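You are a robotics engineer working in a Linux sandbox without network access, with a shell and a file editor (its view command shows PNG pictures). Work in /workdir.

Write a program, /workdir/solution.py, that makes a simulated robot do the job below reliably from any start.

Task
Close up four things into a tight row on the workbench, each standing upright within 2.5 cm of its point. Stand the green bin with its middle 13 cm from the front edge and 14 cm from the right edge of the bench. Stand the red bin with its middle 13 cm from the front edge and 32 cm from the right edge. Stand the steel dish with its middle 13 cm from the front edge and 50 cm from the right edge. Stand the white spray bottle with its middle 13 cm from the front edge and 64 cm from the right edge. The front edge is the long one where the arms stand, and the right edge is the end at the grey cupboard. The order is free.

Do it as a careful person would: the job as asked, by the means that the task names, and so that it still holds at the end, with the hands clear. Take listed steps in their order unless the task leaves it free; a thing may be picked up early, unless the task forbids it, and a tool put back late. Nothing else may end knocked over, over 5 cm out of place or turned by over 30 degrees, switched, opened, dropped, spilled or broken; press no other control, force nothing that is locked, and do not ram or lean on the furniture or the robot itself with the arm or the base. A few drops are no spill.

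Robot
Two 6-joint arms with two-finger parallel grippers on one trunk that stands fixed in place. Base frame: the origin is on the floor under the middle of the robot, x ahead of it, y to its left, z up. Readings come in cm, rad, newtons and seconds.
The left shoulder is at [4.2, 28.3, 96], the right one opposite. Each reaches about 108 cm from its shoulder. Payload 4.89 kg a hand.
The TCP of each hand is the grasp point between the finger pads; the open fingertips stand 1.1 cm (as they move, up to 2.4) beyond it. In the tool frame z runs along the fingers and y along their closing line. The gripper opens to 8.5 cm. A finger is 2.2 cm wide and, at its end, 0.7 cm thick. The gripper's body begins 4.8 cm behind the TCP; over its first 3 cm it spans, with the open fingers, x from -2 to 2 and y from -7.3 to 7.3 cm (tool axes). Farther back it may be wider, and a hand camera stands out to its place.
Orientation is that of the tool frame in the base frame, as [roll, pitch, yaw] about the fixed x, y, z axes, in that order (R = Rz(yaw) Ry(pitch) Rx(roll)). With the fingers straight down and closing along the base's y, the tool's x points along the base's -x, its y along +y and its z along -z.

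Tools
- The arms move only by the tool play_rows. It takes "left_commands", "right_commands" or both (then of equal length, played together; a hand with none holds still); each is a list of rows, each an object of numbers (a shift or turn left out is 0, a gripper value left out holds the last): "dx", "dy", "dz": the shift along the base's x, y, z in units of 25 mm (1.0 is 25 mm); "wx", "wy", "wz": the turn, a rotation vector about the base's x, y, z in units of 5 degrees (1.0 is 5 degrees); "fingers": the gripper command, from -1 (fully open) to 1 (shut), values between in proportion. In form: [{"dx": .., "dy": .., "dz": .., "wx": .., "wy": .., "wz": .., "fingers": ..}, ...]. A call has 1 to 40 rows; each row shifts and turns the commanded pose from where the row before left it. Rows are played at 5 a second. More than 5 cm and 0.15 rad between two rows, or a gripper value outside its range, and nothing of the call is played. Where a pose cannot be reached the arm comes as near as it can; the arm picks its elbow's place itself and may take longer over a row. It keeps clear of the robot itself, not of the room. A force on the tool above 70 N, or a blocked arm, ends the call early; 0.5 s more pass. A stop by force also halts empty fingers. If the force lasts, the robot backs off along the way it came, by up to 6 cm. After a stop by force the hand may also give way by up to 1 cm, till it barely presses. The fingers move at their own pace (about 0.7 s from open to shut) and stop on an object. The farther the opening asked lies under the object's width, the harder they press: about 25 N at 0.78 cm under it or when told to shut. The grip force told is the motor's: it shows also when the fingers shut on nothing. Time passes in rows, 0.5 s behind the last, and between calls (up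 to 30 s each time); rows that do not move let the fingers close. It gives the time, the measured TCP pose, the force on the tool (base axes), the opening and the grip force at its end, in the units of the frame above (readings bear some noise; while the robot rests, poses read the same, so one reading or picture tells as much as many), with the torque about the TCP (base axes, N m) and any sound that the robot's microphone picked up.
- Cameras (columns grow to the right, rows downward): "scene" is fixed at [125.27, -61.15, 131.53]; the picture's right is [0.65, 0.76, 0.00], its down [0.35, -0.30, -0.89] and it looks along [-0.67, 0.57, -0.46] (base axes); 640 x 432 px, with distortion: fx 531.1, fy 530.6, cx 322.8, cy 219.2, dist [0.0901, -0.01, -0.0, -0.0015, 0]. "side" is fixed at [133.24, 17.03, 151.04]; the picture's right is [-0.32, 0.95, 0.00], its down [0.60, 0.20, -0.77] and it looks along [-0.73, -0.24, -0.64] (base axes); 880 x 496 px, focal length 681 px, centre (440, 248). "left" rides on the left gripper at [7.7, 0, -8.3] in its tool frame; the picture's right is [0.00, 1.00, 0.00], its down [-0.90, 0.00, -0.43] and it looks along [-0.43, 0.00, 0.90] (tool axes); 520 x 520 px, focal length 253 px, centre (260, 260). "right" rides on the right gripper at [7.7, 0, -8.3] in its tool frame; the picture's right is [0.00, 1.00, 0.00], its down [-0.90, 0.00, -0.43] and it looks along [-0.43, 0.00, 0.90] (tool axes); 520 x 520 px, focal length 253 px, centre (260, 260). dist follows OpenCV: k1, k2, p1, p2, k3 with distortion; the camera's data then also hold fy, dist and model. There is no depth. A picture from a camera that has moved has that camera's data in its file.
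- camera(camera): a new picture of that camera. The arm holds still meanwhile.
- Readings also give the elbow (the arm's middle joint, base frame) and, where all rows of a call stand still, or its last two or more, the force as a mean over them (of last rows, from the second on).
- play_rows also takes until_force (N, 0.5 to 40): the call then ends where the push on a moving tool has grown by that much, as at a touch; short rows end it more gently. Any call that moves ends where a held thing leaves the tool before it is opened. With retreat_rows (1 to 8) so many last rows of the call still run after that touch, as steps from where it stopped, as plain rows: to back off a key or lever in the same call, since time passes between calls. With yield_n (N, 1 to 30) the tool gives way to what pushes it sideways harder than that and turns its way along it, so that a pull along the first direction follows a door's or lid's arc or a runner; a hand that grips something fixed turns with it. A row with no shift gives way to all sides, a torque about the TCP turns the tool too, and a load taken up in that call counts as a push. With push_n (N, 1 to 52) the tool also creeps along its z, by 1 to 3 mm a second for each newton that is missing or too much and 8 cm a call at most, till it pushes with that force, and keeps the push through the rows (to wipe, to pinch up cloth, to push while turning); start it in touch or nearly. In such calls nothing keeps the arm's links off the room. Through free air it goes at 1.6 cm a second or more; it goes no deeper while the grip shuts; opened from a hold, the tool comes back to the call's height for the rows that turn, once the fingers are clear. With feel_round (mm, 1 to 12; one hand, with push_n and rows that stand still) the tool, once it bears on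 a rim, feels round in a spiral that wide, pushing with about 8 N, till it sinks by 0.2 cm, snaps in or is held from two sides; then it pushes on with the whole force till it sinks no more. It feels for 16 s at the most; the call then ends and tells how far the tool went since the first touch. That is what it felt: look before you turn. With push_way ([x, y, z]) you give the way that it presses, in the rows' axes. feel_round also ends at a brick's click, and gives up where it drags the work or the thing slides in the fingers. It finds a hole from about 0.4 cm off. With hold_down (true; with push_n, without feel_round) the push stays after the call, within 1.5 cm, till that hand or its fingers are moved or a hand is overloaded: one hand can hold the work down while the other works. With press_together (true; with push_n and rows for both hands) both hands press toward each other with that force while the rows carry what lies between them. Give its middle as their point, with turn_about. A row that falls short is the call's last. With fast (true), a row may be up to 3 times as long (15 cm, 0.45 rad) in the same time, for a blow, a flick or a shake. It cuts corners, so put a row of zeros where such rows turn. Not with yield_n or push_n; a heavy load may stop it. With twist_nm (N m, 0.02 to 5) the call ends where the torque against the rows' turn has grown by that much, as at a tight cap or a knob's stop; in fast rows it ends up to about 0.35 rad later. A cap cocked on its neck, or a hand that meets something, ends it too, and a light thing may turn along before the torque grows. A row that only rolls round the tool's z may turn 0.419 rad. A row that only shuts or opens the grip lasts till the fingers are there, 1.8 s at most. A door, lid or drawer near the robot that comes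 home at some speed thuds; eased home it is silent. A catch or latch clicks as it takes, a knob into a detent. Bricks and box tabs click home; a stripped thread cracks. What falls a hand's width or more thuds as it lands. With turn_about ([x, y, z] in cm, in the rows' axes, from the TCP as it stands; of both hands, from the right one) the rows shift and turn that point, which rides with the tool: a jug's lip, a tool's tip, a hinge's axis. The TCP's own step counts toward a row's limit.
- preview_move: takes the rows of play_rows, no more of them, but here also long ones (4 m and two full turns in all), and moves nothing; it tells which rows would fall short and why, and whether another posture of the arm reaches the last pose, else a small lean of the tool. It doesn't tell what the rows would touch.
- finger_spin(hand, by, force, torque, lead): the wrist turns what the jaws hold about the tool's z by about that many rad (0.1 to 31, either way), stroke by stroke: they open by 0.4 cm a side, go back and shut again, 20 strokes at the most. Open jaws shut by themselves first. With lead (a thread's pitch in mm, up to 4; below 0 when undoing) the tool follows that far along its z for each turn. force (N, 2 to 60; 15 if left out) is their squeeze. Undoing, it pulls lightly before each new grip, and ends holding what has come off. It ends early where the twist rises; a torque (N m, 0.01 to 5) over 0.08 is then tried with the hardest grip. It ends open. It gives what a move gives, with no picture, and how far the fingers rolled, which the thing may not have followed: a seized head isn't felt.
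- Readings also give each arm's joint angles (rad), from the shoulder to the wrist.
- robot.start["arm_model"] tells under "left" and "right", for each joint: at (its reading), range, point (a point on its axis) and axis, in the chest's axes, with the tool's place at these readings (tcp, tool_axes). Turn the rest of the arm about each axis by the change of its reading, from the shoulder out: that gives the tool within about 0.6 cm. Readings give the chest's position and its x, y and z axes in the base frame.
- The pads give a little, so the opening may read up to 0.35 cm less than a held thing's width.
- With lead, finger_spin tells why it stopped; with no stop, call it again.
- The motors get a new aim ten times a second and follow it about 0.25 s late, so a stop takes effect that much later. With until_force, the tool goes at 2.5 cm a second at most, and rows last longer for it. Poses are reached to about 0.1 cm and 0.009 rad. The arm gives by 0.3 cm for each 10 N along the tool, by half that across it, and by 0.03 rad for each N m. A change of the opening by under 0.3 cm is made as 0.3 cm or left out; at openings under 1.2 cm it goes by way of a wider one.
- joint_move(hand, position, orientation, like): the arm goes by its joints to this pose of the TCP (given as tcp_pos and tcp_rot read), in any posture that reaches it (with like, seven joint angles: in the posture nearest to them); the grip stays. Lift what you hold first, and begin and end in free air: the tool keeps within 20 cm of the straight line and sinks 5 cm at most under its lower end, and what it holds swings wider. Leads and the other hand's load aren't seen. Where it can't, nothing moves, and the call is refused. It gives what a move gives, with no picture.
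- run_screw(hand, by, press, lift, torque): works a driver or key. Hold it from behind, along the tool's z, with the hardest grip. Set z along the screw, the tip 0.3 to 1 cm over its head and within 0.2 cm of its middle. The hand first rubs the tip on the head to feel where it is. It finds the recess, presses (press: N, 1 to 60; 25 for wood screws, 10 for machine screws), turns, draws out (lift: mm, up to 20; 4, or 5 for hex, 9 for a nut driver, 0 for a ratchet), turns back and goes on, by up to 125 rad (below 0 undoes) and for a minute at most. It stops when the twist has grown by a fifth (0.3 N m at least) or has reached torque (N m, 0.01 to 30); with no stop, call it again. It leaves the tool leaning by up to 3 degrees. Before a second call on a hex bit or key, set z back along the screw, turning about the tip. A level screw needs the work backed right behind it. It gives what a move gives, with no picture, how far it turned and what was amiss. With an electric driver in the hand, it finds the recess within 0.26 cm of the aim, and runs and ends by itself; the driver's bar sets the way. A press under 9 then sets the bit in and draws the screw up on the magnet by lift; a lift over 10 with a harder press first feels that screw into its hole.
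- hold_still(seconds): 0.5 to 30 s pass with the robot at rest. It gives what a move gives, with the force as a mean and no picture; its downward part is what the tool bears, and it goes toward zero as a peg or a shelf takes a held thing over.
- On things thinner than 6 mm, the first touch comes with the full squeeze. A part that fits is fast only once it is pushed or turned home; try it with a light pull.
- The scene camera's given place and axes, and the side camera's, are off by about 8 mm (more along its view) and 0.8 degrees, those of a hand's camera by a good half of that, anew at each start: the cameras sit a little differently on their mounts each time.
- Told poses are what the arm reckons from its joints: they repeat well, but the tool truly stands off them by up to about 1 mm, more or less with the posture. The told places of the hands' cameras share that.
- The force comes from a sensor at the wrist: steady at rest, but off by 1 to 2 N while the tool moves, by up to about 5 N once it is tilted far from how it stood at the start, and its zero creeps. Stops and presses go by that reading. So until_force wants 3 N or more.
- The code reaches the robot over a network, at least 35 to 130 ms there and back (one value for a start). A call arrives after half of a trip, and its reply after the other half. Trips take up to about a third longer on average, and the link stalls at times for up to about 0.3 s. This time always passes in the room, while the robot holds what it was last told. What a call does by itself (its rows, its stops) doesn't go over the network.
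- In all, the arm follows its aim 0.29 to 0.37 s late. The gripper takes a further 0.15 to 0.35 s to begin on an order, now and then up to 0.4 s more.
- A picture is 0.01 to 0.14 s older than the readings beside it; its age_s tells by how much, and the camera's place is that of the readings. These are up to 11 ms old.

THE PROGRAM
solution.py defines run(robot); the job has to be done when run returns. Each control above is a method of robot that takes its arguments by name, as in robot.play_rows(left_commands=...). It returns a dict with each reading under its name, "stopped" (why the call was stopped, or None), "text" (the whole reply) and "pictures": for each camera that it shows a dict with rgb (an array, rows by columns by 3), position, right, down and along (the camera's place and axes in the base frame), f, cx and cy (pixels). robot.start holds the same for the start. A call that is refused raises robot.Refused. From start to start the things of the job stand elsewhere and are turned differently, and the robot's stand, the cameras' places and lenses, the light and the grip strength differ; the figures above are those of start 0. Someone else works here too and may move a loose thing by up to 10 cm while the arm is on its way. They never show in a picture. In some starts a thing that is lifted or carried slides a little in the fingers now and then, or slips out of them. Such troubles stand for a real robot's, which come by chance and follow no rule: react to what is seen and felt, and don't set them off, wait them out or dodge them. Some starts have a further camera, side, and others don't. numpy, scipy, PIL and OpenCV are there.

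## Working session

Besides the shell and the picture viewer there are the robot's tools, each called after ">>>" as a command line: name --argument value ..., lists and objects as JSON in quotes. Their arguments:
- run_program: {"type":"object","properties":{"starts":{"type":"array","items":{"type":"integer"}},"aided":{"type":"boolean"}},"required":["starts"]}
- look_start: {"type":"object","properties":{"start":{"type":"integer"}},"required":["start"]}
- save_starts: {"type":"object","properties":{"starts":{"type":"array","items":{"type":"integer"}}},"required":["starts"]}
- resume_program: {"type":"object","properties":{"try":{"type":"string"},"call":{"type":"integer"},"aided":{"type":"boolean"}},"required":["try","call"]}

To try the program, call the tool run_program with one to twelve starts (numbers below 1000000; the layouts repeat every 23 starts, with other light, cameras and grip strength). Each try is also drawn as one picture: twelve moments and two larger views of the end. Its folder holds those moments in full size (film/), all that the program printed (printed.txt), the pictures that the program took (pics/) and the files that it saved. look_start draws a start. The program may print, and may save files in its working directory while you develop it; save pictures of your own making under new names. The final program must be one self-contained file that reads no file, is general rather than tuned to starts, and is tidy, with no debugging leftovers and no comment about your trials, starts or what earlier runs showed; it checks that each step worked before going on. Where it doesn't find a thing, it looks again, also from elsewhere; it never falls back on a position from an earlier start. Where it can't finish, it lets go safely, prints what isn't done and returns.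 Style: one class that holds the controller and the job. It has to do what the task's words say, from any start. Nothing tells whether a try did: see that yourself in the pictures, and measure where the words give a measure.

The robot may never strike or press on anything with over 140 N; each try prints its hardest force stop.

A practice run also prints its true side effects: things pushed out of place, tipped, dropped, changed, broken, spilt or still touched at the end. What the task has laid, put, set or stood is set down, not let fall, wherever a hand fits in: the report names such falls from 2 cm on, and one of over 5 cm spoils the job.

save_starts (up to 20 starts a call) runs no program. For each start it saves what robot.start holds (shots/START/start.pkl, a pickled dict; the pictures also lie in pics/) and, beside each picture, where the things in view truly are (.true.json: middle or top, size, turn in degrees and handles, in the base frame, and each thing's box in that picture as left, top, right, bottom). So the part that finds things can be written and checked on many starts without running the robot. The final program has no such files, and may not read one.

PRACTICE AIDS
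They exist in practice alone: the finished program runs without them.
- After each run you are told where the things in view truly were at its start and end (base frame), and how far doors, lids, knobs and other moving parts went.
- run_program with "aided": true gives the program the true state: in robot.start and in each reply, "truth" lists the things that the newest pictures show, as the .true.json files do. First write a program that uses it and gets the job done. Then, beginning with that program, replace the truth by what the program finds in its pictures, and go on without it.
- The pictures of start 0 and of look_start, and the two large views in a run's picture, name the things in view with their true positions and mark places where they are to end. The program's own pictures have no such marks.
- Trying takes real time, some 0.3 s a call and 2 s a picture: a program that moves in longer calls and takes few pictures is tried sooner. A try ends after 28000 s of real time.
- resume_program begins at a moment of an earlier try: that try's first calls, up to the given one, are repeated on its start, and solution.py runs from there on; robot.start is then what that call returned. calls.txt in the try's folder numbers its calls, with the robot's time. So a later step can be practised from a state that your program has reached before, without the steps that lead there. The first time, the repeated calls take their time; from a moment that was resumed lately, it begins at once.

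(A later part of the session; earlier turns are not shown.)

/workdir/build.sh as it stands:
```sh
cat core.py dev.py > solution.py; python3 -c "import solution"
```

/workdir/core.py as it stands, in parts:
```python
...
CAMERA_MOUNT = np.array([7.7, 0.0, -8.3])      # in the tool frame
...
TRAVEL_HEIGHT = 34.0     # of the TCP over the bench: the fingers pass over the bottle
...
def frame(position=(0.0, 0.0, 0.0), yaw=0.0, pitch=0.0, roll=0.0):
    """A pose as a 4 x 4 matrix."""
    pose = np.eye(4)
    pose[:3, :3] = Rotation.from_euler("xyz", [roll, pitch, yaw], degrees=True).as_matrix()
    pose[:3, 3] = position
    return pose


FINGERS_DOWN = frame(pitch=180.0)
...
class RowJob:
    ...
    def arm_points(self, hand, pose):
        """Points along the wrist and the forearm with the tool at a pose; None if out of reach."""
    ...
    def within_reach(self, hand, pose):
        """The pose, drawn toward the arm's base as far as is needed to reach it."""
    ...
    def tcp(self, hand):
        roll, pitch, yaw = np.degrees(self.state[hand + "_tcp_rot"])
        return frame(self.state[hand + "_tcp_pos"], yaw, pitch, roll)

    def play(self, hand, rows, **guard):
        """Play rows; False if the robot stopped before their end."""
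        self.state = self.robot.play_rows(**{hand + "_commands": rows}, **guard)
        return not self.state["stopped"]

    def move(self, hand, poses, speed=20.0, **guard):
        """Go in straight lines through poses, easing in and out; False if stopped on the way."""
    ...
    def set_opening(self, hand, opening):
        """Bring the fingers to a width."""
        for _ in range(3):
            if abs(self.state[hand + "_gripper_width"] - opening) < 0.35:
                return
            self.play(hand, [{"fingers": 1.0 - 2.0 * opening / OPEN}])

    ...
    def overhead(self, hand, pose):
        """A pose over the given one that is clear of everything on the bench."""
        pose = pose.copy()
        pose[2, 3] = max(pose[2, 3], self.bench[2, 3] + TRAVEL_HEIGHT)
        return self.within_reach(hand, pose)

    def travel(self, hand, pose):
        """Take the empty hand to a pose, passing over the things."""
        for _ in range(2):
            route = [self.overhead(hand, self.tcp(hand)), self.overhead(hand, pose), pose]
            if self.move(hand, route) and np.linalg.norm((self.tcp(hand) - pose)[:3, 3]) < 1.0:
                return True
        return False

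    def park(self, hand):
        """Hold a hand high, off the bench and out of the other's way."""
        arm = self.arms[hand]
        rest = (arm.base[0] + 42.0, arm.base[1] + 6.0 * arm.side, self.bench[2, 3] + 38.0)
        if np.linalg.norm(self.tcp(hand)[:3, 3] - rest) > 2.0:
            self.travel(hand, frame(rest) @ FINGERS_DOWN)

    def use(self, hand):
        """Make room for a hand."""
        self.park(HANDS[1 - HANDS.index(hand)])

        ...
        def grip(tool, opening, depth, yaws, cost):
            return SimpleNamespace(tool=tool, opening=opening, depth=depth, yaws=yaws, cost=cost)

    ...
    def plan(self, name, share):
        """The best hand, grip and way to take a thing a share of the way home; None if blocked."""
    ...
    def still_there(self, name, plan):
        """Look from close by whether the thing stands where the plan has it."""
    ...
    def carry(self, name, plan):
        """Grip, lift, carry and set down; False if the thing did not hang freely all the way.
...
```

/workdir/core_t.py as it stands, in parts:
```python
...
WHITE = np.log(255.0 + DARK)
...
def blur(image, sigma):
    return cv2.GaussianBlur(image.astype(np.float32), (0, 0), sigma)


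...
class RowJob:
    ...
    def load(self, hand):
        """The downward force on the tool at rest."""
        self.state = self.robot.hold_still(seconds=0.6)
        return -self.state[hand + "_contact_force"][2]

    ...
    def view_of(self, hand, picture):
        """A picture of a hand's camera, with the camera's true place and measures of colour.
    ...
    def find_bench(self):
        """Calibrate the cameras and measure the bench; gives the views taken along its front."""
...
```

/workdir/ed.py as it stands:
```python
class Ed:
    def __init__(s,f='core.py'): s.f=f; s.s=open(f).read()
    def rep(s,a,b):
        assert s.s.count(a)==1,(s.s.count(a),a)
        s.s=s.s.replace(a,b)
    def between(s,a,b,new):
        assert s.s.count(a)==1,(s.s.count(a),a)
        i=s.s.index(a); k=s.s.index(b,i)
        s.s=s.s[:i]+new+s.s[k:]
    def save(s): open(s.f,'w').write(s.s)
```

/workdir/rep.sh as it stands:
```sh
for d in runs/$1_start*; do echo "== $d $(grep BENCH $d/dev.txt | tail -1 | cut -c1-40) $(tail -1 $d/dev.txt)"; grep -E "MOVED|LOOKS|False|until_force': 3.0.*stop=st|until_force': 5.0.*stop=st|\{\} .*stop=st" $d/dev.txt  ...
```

View /tmp/m2.png

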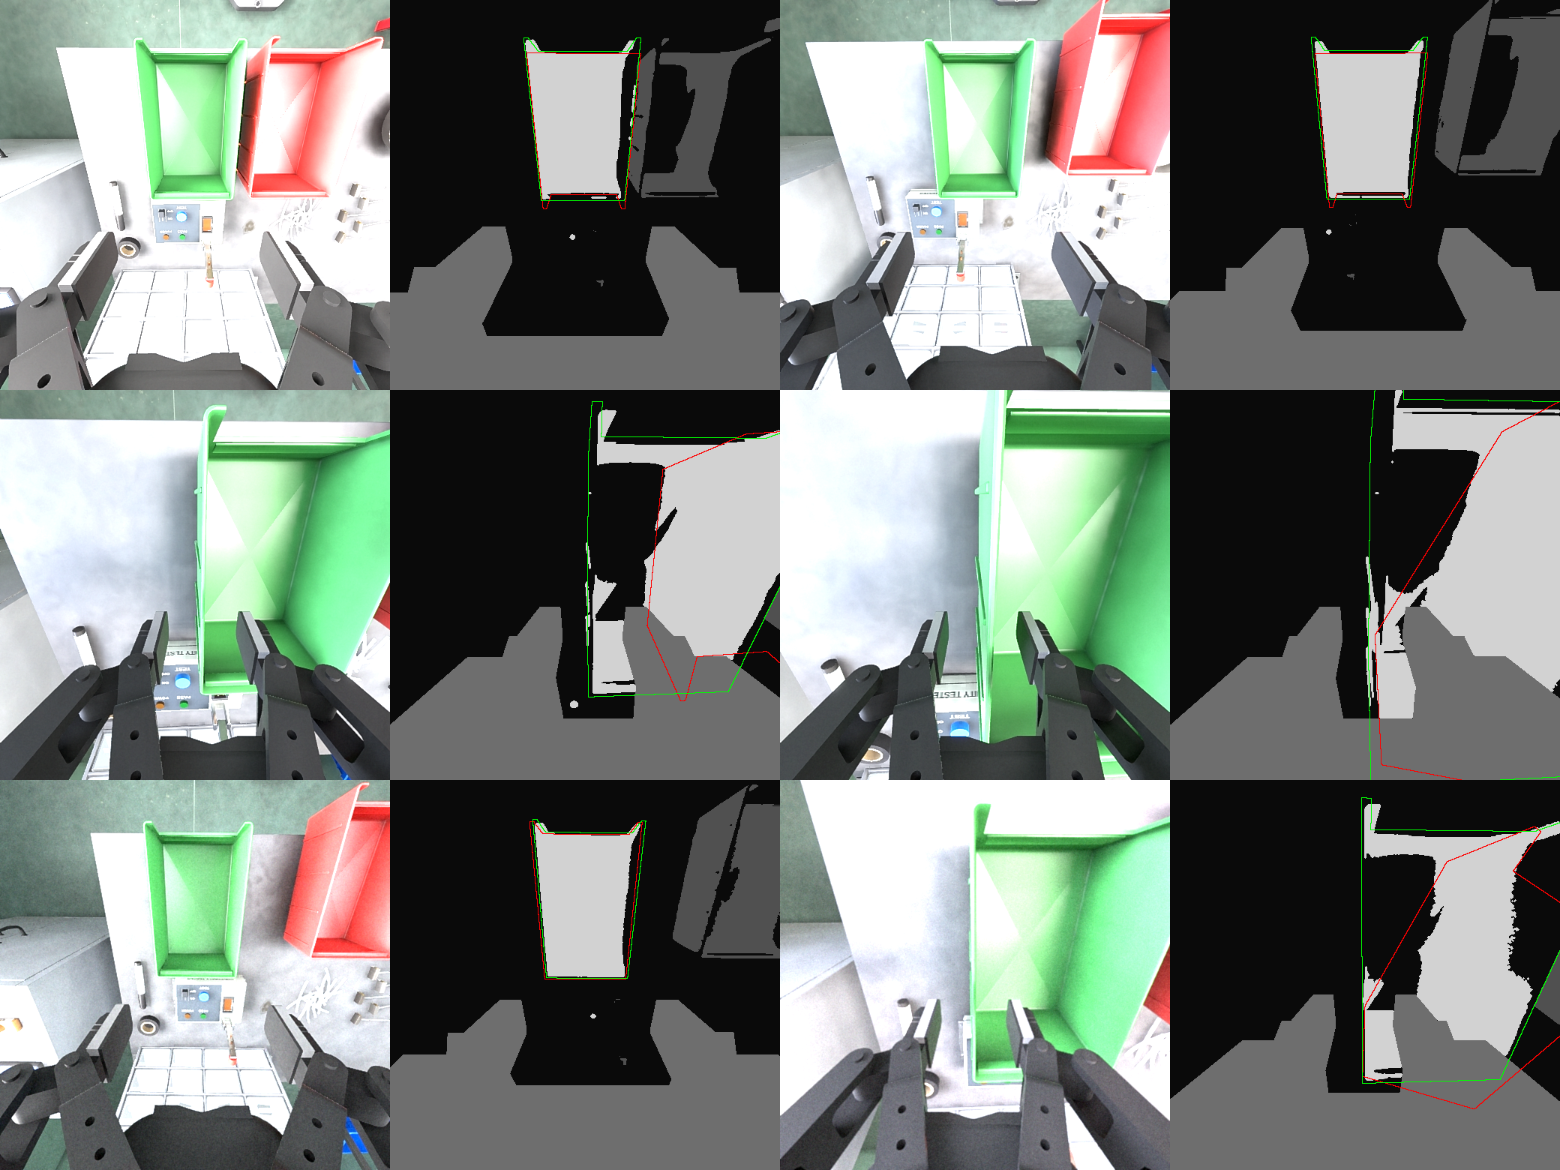

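View /tmp/m1.png

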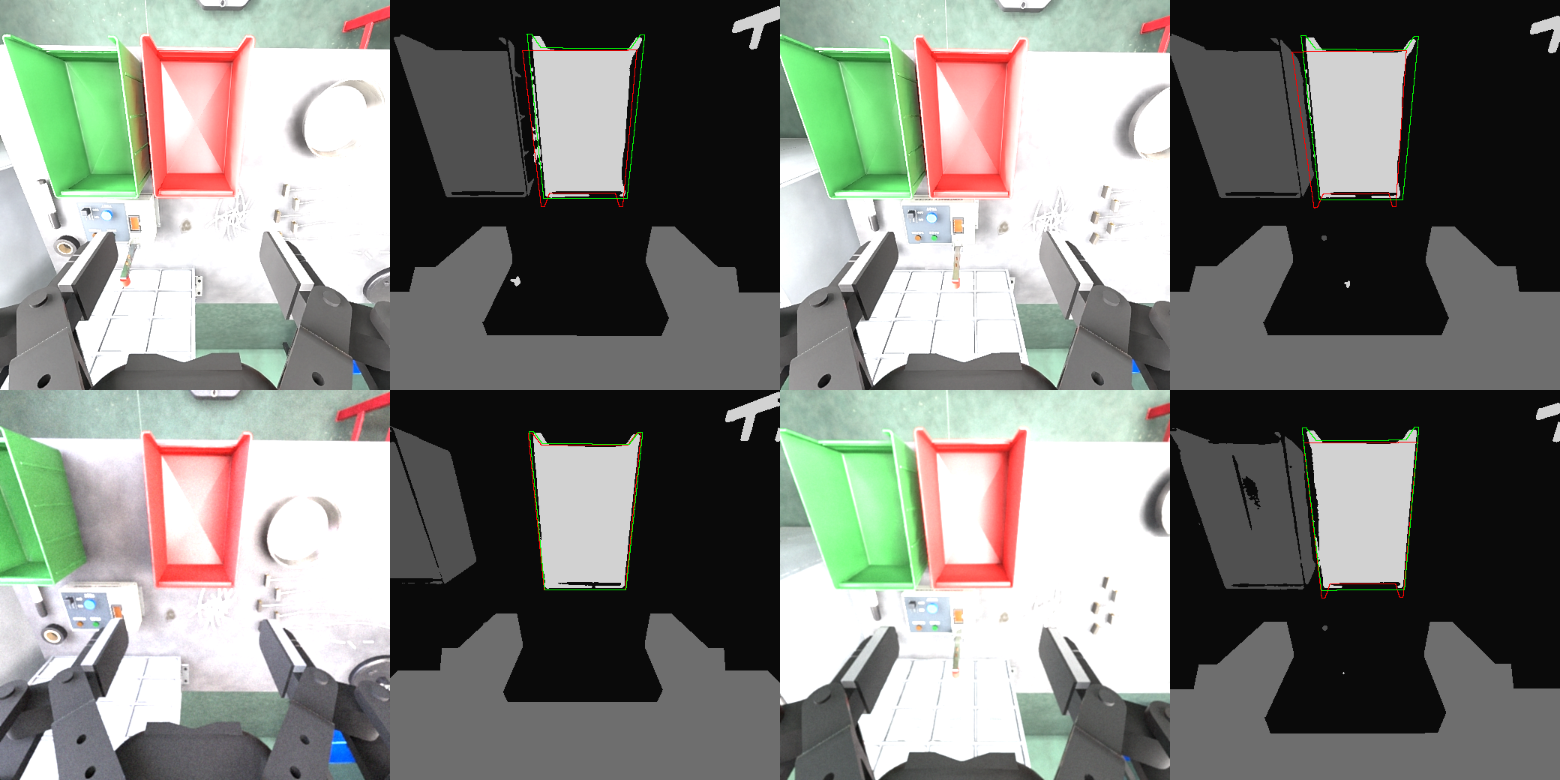

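```bash
cd /workdir; python3 - <<'EOF'
from ed import Ed
e=Ed()
e.rep('''            over_blue=logs[..., 1] - logs[..., 2])
''','''            over_blue=logs[..., 1] - logs[..., 2], clipped=blur(logs.max(2), 0.8) > WHITE - 0.02)
''')
e.rep('''        """A bin, by the outline of its colour."""
''','''        """A bin, by the outline of its colour, which looks paler where the picture is clipped."""
''')
e.rep('''        green = (over_red > 0.22) & (over_blue > 0.24)
        red = (over_red < -0.27) & (np.abs(over_blue) < 0.25)
''','''        pale = np.where(view.clipped, 0.25, 1.0)
        green = (over_red > 0.22 * pale) & (over_blue > 0.24 * pale)
        red = (over_red < -0.27 * pale) & (np.abs(over_blue) < np.minimum(0.25, -0.6 * over_red))
''')
e.save()
EOF
cp core.py core_t.py; (for t in gr re; do echo == $t; python3 gbench.py $t "[1.0,1.7]" core_t 3 2>&1 | cut -c1-420; done)
```

```text
== gr
g=1.0 confirm  n=51 found=51 clear=51 err50/95/max=[0.   0.06 0.1 ] yaw95/max=[0.2 0.5] clear>1cm=0 found>3cm=0
g=1.0 hover    n=12 found=12 clear=12 err50/95/max=[0.2  0.36 0.44] yaw95/max=[0.9 0.9] clear>1cm=0 found>3cm=0
g=1.0 grasp    n=12 found=12 clear=12 err50/95/max=[0.29 0.71 0.79] yaw95/max=[0.8 0.8] clear>1cm=0 found>3cm=0
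g=1.0 other    n=134 found=59 clear=26 err50/95/max=[ 0.41 11.46 16.57] yaw95/max=[ 2.5 89.1] clear>1cm=0 found>3cm=18
g=1.7 confirm  n=51 found=51 clear=51 err50/95/max=[0.12 0.27 0.35] yaw95/max=[0.7 0.8] clear>1cm=0 found>3cm=0
g=1.7 hover    n=12 found=12 clear=11 err50/95/max=[0.33 4.56 9.59] yaw95/max=[1.3 1.5] clear>1cm=0 found>3cm=1
      [('012_start2', 17, 9.6, False)]
g=1.7 grasp    n=12 found=12 clear=12 err50/95/max=[0.38 4.18 5.23] yaw95/max=[1.8 2. ] clear>1cm=3 found>3cm=2
g=1.7 other    n=121 found=57 clear=25 err50/95/max=[ 0.37 11.28 15.83] yaw95/max=[ 2.  88.6] clear>1cm=0 found>3cm=17
== re
g=1.0 confirm  n=37 found=37 clear=37 err50/95/max=[0.01 0.06 0.24] yaw95/max=[0.3 0.7] clear>1cm=0 found>3cm=0
g=1.0 hover    n=10 found=10 clear=10 err50/95/max=[0.25 0.38 0.39] yaw95/max=[0.7 0.7] clear>1cm=0 found>3cm=0
g=1.0 grasp    n=10 found=10 clear=10 err50/95/max=[0.28 0.95 1.04] yaw95/max=[1.  1.1] clear>1cm=1 found>3cm=0
g=1.0 other    n=126 found=85 clear=62 err50/95/max=[ 0.34  1.13 15.92] yaw95/max=[ 1.  89.6] clear>1cm=2 found>3cm=3
g=1.7 confirm  n=37 found=37 clear=37 err50/95/max=[0.09 0.3  0.35] yaw95/max=[0.4 0.6] clear>1cm=0 found>3cm=0
g=1.7 hover    n=10 found=10 clear=10 err50/95/max=[0.21 0.38 0.39] yaw95/max=[1.5 1.5] clear>1cm=0 found>3cm=0
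g=1.7 grasp    n=10 found=10 clear=10 err50/95/max=[0.32 3.04 4.62] yaw95/max=[49.9 89.4] clear>1cm=2 found>3cm=1
g=1.7 other    n=113 found=60 clear=46 err50/95/max=[0.47 1.17 4.48] yaw95/max=[ 1.6 89.4] clear>1cm=2 found>3cm=2
```

```bash
cd /workdir; python3 - <<'EOF'
from ed import Ed
e=Ed()
e.rep('''        """Go in straight lines through poses, easing in and out; False if stopped on the way."""''',
      '''        """Go in straight lines through poses, easing in and out; False if it ends short."""''')
e.rep('''        return all(self.play(hand, rows, **guard) for rows in calls)
''','''        played = all(self.play(hand, rows, **guard) for rows in calls)
        return played and np.linalg.norm((self.tcp(hand) - here)[:3, 3]) < 1.0
''')
e.between('    def travel(self, hand, pose):','    def park(self, hand):','''    def travel(self, hand, pose):
        """Take the empty hand up, and then over the things till it stands above a pose."""
        return self.move(hand, [self.overhead(hand, self.tcp(hand)), self.overhead(hand, pose)])

''')
e.rep('''        self.travel(hand, self.within_reach(hand, eye @ FINGERS_DOWN @ frame(-CAMERA_MOUNT)))
''','''        self.travel(hand, eye @ FINGERS_DOWN @ frame(-CAMERA_MOUNT))
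''')
e.between('    def within_reach(self, hand, pose):','    def tcp(self, hand):','')
e.between('    def overhead(self, hand, pose):','    def travel(self, hand, pose):','''    def overhead(self, hand, pose):
        """A pose over the given one, clear of all on the bench and drawn in to the arm's reach."""
        pose = pose.copy()
        pose[2, 3] = max(pose[2, 3], self.bench[2, 3] + TRAVEL_HEIGHT)
        inward = self.arms[hand].base[:2] - pose[:2, 3]
        for _ in range(100):
            if self.arm_points(hand, pose) is not None:
                break
            pose[:2, 3] += inward / 150.0
        return pose

''')
e.between('''        hand, hover = plan.hand, plan.held[0] @ plan.back
''','    def carry(self, name, plan):','''        hand, hover = plan.hand, plan.held[0] @ plan.back
        by_touch = self.balks[name] % 3 == 2
        self.use(hand)
        self.set_opening(hand, plan.grip.opening)
        if not self.travel(hand, hover):
            return False
        for pose in (hover, plan.held[0]):
            before = self.tcp(hand)
            arrived = self.move(hand, [pose], 5.0, until_force=5.0)
            if not (arrived and (by_touch or self.still_there(name, plan))):
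                self.move(hand, [before], 8.0)
                return False
        return True

''')
e.rep('''        self.fresh.discard(name)
        for guesses in''','''        self.fresh.discard(name)
        last_seen = self.spots.get(name, self.hints.get(name))
        for guesses in''')
e.rep('''        self.searches[name] += 1
        return False
''','''        self.searches[name] += 1
        if last_seen is not None:
            self.hints[name] = last_seen
        return False
''')
e.rep('''        """The least distance from some points to any thing but the named one."""
        least = np.inf
        for other, spot in self.spots.items():''','''        """The least distance from some points to any other thing, even one only glimpsed."""
        least = np.inf
        for other, spot in {**self.hints, **self.spots}.items():''')
e.save()
EOF
grep -n "within_reach" *.py | grep -v core_; awk 'length>100' core.py; diff core_v6.py core.py; sh build.sh
```

```text
solution.py:264:    def within_reach(self, hand, pose):
solution.py:318:        return self.within_reach(hand, pose)
solution.py:370:        self.travel(hand, self.within_reach(hand, eye @ FINGERS_DOWN @ frame(-CAMERA_MOUNT)))
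264,273d263
<     def within_reach(self, hand, pose):
<         """The pose, drawn toward the arm's base as far as is needed to reach it."""
<         pose = pose.copy()
<         inward = self.arms[hand].base[:2] - pose[:2, 3]
<         for _ in range(100):
<             if self.arm_points(hand, pose) is not None:
<                 break
<             pose[:2, 3] += inward / 150.0
<         return pose
< 
284c274
<         """Go in straight lines through poses, easing in and out; False if stopped on the way."""
---
>         """Go in straight lines through poses, easing in and out; False if it ends short."""
300c290,291
<         return all(self.play(hand, rows, **guard) for rows in calls)
---
>         played = all(self.play(hand, rows, **guard) for rows in calls)
>         return played and np.linalg.norm((self.tcp(hand) - here)[:3, 3]) < 1.0
315c306
<         """A pose over the given one that is clear of everything on the bench."""
---
>         """A pose over the given one, clear of all on the bench and drawn in to the arm's reach."""
318c309,314
<         return self.within_reach(hand, pose)
---
>         inward = self.arms[hand].base[:2] - pose[:2, 3]
>         for _ in range(100):
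>             if self.arm_points(hand, pose) is not None:
>                 break
>             pose[:2, 3] += inward / 150.0
>         return pose
321,326c317,318
<         """Take the empty hand to a pose, passing over the things."""
<         for _ in range(2):
<             route = [self.overhead(hand, self.tcp(hand)), self.overhead(hand, pose), pose]
<             if self.move(hand, route) and np.linalg.norm((self.tcp(hand) - pose)[:3, 3]) < 1.0:
<                 return True
<         return False
---
>         """Take the empty hand up, and then over the things till it stands above a pose."""
>         return self.move(hand, [self.overhead(hand, self.tcp(hand)), self.overhead(hand, pose)])
354c346
<             over_blue=logs[..., 1] - logs[..., 2])
---
>             over_blue=logs[..., 1] - logs[..., 2], clipped=blur(logs.max(2), 0.8) > WHITE - 0.02)
370c362
<         self.travel(hand, self.within_reach(hand, eye @ FINGERS_DOWN @ frame(-CAMERA_MOUNT)))
---
>         self.travel(hand, eye @ FINGERS_DOWN @ frame(-CAMERA_MOUNT))
557c549
<         """A bin, by the outline of its colour."""
---
>         """A bin, by the outline of its colour, which looks paler where the picture is clipped."""
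559,560c551,553
<         green = (over_red > 0.22) & (over_blue > 0.24)
<         red = (over_red < -0.27) & (np.abs(over_blue) < 0.25)
---
>         pale = np.where(view.clipped, 0.25, 1.0)
>         green = (over_red > 0.22 * pale) & (over_blue > 0.24 * pale)
>         red = (over_red < -0.27 * pale) & (np.abs(over_blue) < np.minimum(0.25, -0.6 * over_red))
611c604
<         """Which pixels are orange, which are brighter than the bench, and how white each looks."""
---
>         """Which pixels are orange, bleached or brighter than the bench, and how white each is."""
618c611
<             return np.zeros((3, *light.shape), bool)
---
>             return np.zeros((4, *light.shape), bool)
626c619,620
<         bright = plain & (light > np.median(light[top]) + 0.04)
---
>         bleached = plain & (light > WHITE - 0.04)
>         bright = bleached | plain & (light > np.median(light[top]) + 0.04)
628c622
<         return orange, bright, white
---
>         return orange, bleached, bright, white
631,632c625,626
<         """The bottle, by its orange parts and its white outline."""
<         orange, bright, white = self.bottle_colours(view)
---
>         """The bottle, by its orange parts, which glare may bleach, and by its white outline."""
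>         orange, bleached, bright, white = self.bottle_colours(view)
640,641c634,636
<         evidence = {BODY: white, TRIM: np.where(orange, 2.5, -2.0),
<                     LABEL: np.where(orange, 2.0, -0.5)}
---
>         against = ~orange - 0.6 * bleached
>         evidence = {BODY: white, TRIM: 2.5 * orange - 2.0 * against,
>                     LABEL: 2.0 * orange - 0.5 * against}
649,650c644,646
<         trim_match, label_match = (orange[part].mean() if part.sum() > least else 0.0
<                                    for part, least in ((trim, 150), (label, 300)))
---
>         trim_match, label_match = (
>             orange[part].sum() / (orange + against)[part].sum() if part.sum() > least else 0.0
>             for part, least in ((trim, 150), (label, 300)))
697a694
>         last_seen = self.spots.get(name, self.hints.get(name))
706a704,705
>         if last_seen is not None:
>             self.hints[name] = last_seen
719c718
<         """The least distance from some points to any thing but the named one."""
---
>         """The least distance from some points to any other thing, even one only glimpsed."""
721c720
<         for other, spot in self.spots.items():
---
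>         for other, spot in {**self.hints, **self.spots}.items():
843,846c842
< 
<         def in_place():
<             return self.balks[name] % 3 == 2 or self.still_there(name, plan)
< 
---
>         by_touch = self.balks[name] % 3 == 2
849c845
<         if not (self.travel(hand, hover) and in_place()):
---
>         if not self.travel(hand, hover):
851,854c847,853
<         if self.move(hand, [plan.held[0]], 5.0, until_force=5.0) and in_place():
<             return True
<         self.move(hand, [hover], 8.0)
<         return False
---
>         for pose in (hover, plan.held[0]):
>             before = self.tcp(hand)
>             arrived = self.move(hand, [pose], 5.0, until_force=5.0)
>             if not (arrived and (by_touch or self.still_there(name, plan))):
>                 self.move(hand, [before], 8.0)
>                 return False
>         return True
```

>>> run_program --starts '[46]'

```text
start 46: the program ran to its end; ended at 306 s after 140 calls; force stops 0; side effects: none; picture: runs/020_start46/film.png
truly, at the start (base frame, cm): green parts bin middle [75.9, -35.1, 84.2], turned -90.0 degrees; workbench middle [95.8, 89.2, 39.0], turned -90.0 degrees; red parts bin middle [69.5, -8.2, 84.2], turned -90.0 degrees; steel parts dish middle [77.3, 15.5, 80.1], turned -8.0 degrees; cleaner spray middle [80.9, 29.9, 91.5], turned 0.0 degrees; cleaner spray trigger middle [77.2, 29.9, 100.5], turned to -0.0 degrees (shut 0.0, open 20.0)
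truly, at the end (base frame, cm): green parts bin middle [73.1, -42.1, 84.3], turned -91.0 degrees; workbench middle [95.8, 89.2, 39.0], turned -90.0 degrees; red parts bin middle [72.9, -24.1, 84.3], turned -91.0 degrees; steel parts dish middle [73.0, -6.5, 80.1], turned -12.0 degrees; cleaner spray middle [73.0, 7.9, 91.5], turned 0.0 degrees
truly, parts that move: cleaner spray trigger turns from 0 (shut) to 20 (open) degrees: -0 at the start, -0 to -0 on the way, -0 at the end; tester power switch slides from 0 (shut) to 18 (open) mm: 0 at the start, 0 to 0 on the way, 0 at the end; test key slides from 0 (shut) to 4 (open) mm: -0 at the start, -0 to -0 on the way, -0 at the end; probe arm turns from -3 (shut) to 100 (open) degrees: 100 at the start, 100 to 100 on the way, 100 at the end; counting scale tare button slides from 0 (shut) to 2 (open) mm: -0 at the start, -0 to -0 on the way, -0 at the end; top third small parts cabinet drawer slides from 0 (shut) to 125 (open) mm: 0 at the start, 0 to 0 on the way, 0 at the end; top second small parts cabinet drawer slides from 0 (shut) to 125 (open) mm: 0 at the start, 0 to 0 on the way, 0 at the end
done: the green bin stands 0.1 cm from its point
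done: the red bin stands 0.2 cm from its point
done: the steel dish stands 0.6 cm from its point
done: the spray bottle stands 0.1 cm from its point
```

```bash
cd /workdir; sh rep.sh 020 30; grep -E "check|confirm|PLAN" runs/020_start46/dev.txt | cut -c1-170
```

```text
== runs/020_start46 BENCH [ 59.95 -56.09  78.  ] -0.25 {'lef cpu 18.214354243
view 32 check spray bottle: False False 
view 10 right t=35.8 confirm green bin True  [ 75.9 -35.1  -0.2] 
view 11 right t=39.3 confirm red bin True  [69.5 -8.3 -0.5] 
view 12 left t=47.4 confirm steel dish True  [77.6 15.3  0. ] 
view 13 left t=49.6 confirm spray bottle True  [81.  29.9  0.5] 
view 14 right t=56.3 confirm green bin True  [ 75.9 -35.2  -0.4] 
PLAN green bin right score=3.8 open=4.5 at [ 76.1 -42.5  88.7] rpy [ 2.  0. -0.] -> [ 73.3 -49.5  88.7] end [ 73.  -42.2  -0.3]
view 15 check green bin: True [ 0.  -0.1 -0.7] 
view 16 check green bin: True [ 0.  -0.2 -0.8] 
view 17 right t=94.0 confirm green bin True  [ 73.  -42.1  -1.1] 
view 18 right t=97.9 confirm red bin True  [69.5 -8.3 -0.5] 
view 19 left t=105.4 confirm spray bottle True  [81.  29.9 -0. ] 
view 20 right t=112.6 confirm red bin True  [69.5 -8.3 -0.5] 
PLAN red bin right score=3.7 open=4.5 at [69.9 -1.  88.7] rpy [-2.  0. -1.] -> [ 73.4 -16.9  88.7] end [ 73.1 -24.2  -0.3]
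view 21 check red bin: True [-0.2  0.1  0.4] 
view 22 check red bin: True [-0.1  0.1  0.1] 
view 23 right t=154.5 confirm red bin True  [ 72.9 -24.2  -1. ] 
view 24 left t=162.2 confirm steel dish True  [77.6 15.2  0. ] 
view 25 left t=164.3 confirm steel dish True  [77.6 15.3  0. ] 
PLAN steel dish left score=3.3 open=4.5 at [70.3 15.4 82.4] rpy [ 20.   0. -90.] -> [65.9 -6.1 82.4] end [ 73.2  -6.2 -90.3]
view 26 check steel dish: True [0.1 0.1 0. ] 
view 27 check steel dish: True [0.  0.3 0. ] 
view 28 left t=215.1 confirm steel dish True  [73.5 -6.6  0. ] 
view 29 right t=222.7 confirm green bin True  [ 73.1 -42.1  -1.2] 
view 30 left t=229.3 confirm spray bottle True  [81.  29.9  0.4] 
view 31 left t=231.1 confirm spray bottle True  [81.1 29.9  0.2] 
PLAN spray bottle left score=3.7 open=7.0 at [ 81.1  29.9 103.4] rpy [0. 0. 0.] -> [ 73.2   7.8 103.4] end [73.2  7.8 -0.3]
view 32 check spray bottle: False False 
view 33 left t=241.9 confirm spray bottle True  [81.  29.9 -0.1] 
view 34 right t=248.6 confirm green bin True  [ 73.  -42.1  -1.2] 
view 35 left t=255.1 confirm spray bottle True  [81.  29.9  0.1] 
PLAN spray bottle left score=3.5 open=7.0 at [ 81.   29.9 103.4] rpy [0. 0. 0.] -> [ 73.2   7.8 103.4] end [73.2  7.8 -0.3]
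view 36 check spray bottle: True [-0.1 -0.1 -0.9] 
view 37 check spray bottle: True [-0.  -0.1 -2.6] 
view 38 left t=295.0 confirm spray bottle True  [73.3  7.8 -1.8] 
view 39 right t=302.9 confirm green bin True  [ 73.  -42.1  -1.3] 
```

View /workdir/runs/020_start46/film.png

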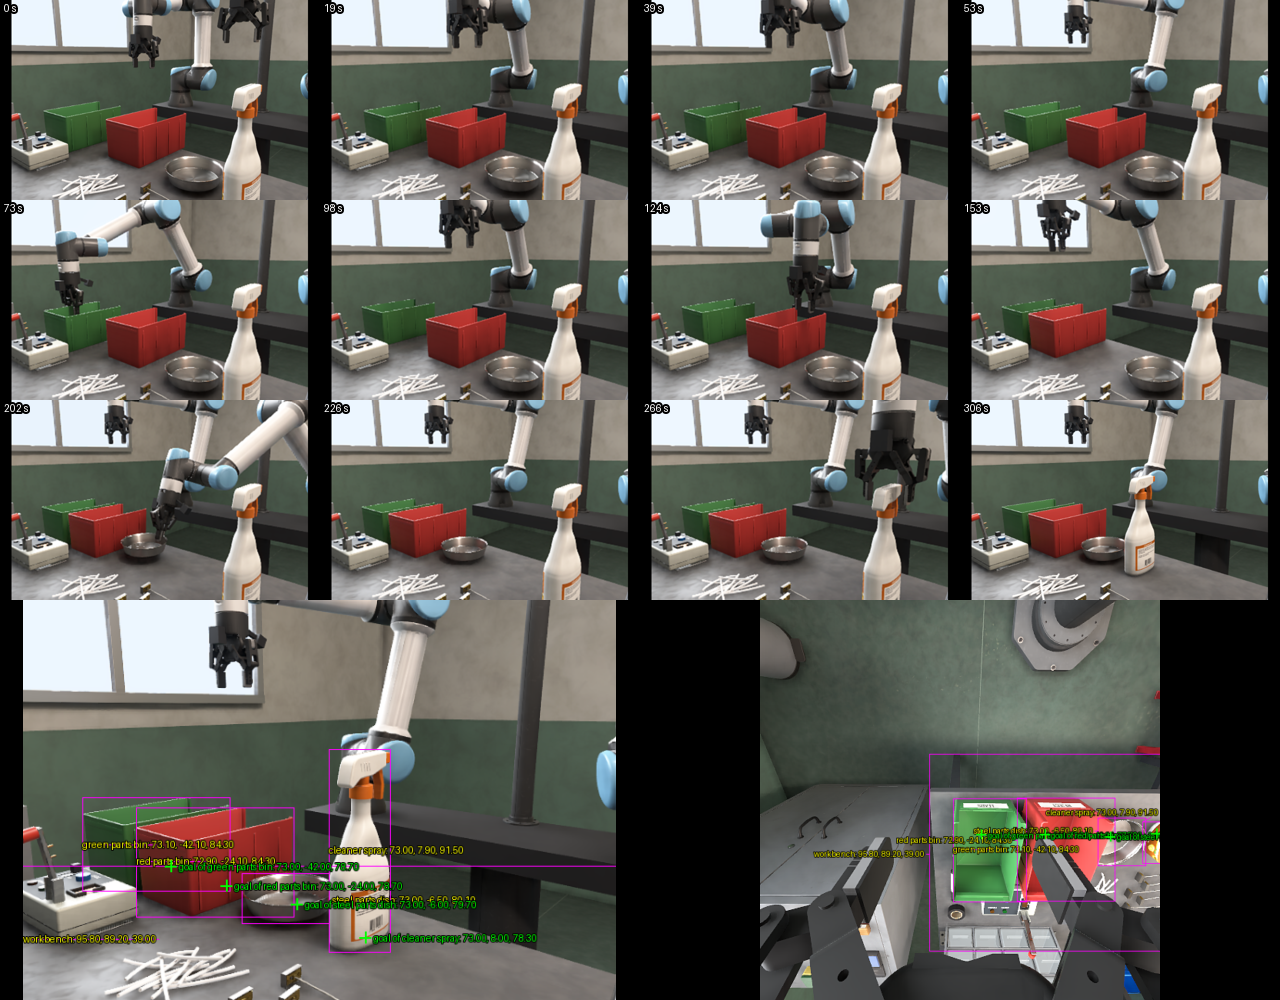

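```bash
cd /workdir; cat > fbtest.py <<'EOF'
import sys, glob, json, pickle, numpy as np, cv2, core
from types import SimpleNamespace
from multiprocessing import Pool
cv2.setNumThreads(1)
def one(a):
    run,gain=a; L=pickle.load(open(run+'/log.pkl','rb')); st=dict(L['start']); st['pictures']={}
    g=lambda rgb: np.clip(rgb.astype(np.float32)*gain,0,255).astype(np.uint8)
    for h in core.HANDS:
        p=json.load(open(f'{run}/pics/000_{h}.json')); p['position']=np.array(p['position']); p['rgb']=g(cv2.imread(f'{run}/pics/000_{h}.png')[...,::-1]); st['pictures'][h]=p
    class J(core.RowJob):
        k=0
        def play(s,*a,**k): return True
        def snap(s,hand):
            e=L['log'][s.k]; s.k+=1; s.state=e['state']; assert e['hand']==hand,'other path'
            p=dict(e['pic']); p['rgb']=g(cv2.imdecode(p['rgb'],1)); return s.view_of(hand,p)
    j=J(SimpleNamespace(start=st))
    try: j.find_bench()
    except Exception as e: return run,gain,None,repr(e)
    ref=L['log'][12]
    return run,gain,np.r_[j.bench[:3,3]-ref['bench'][:3,3],np.degrees(j.bench[1,0]-ref['bench'][1,0]),[np.linalg.norm(j.mount_error[h]-ref['mount'][h]) for h in core.HANDS]],''
if __name__=='__main__':
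    runs=sorted(glob.glob('runs/01[34]_start*'))
    with Pool() as p: R=p.map(one,[(r,g) for g in (1.7,0.55) for r in runs if '46' not in r])
    for g in (1.7,0.55):
        print(g,[(r[0],r[3]) for r in R if r[1]==g and r[2] is None])
        E=np.array([r[2] for r in R if r[1]==g and r[2] is not None]); print(np.round(E.mean(0),2),np.round(np.abs(E).max(0),2))
EOF
python3 fbtest.py
```

```text
1.7 [('runs/013_start23', "AssertionError('other path')"), ('runs/013_start24', "AssertionError('other path')"), ('runs/013_start25', "AssertionError('other path')"), ('runs/013_start26', "AssertionError('other path')"), ('runs/013_start27', "AssertionError('other path')"), ('runs/013_start28', "AssertionError('other path')"), ('runs/013_start29', "AssertionError('other path')"), ('runs/013_start30', "AssertionError('other path')"), ('runs/013_start31', "AssertionError('other path')"), ('runs/013_start32', "AssertionError('other path')"), ('runs/013_start33', "AssertionError('other path')"), ('runs/013_start34', "AssertionError('other path')"), ('runs/014_start35', "AssertionError('other path')")]
[0.25 1.62 2.78 0.03 0.01 0.01] [ 2.6  16.35 27.77  0.38  0.06  0.04]
0.55 [('runs/013_start23', "AssertionError('other path')"), ('runs/013_start24', "AssertionError('other path')"), ('runs/013_start25', "AssertionError('other path')"), ('runs/013_start26', "AssertionError('other path')"), ('runs/013_start27', "AssertionError('other path')"), ('runs/013_start28', "AssertionError('other path')"), ('runs/013_start29', "AssertionError('other path')"), ('runs/013_start30', "AssertionError('other path')"), ('runs/013_start31', "AssertionError('other path')"), ('runs/013_start32', "AssertionError('other path')"), ('runs/013_start33', "AssertionError('other path')"), ('runs/013_start34', "AssertionError('other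 path')")]
[0. 0. 0. 0. 0. 0.] [0.01 0.01 0.   0.01 0.03 0.  ]
```

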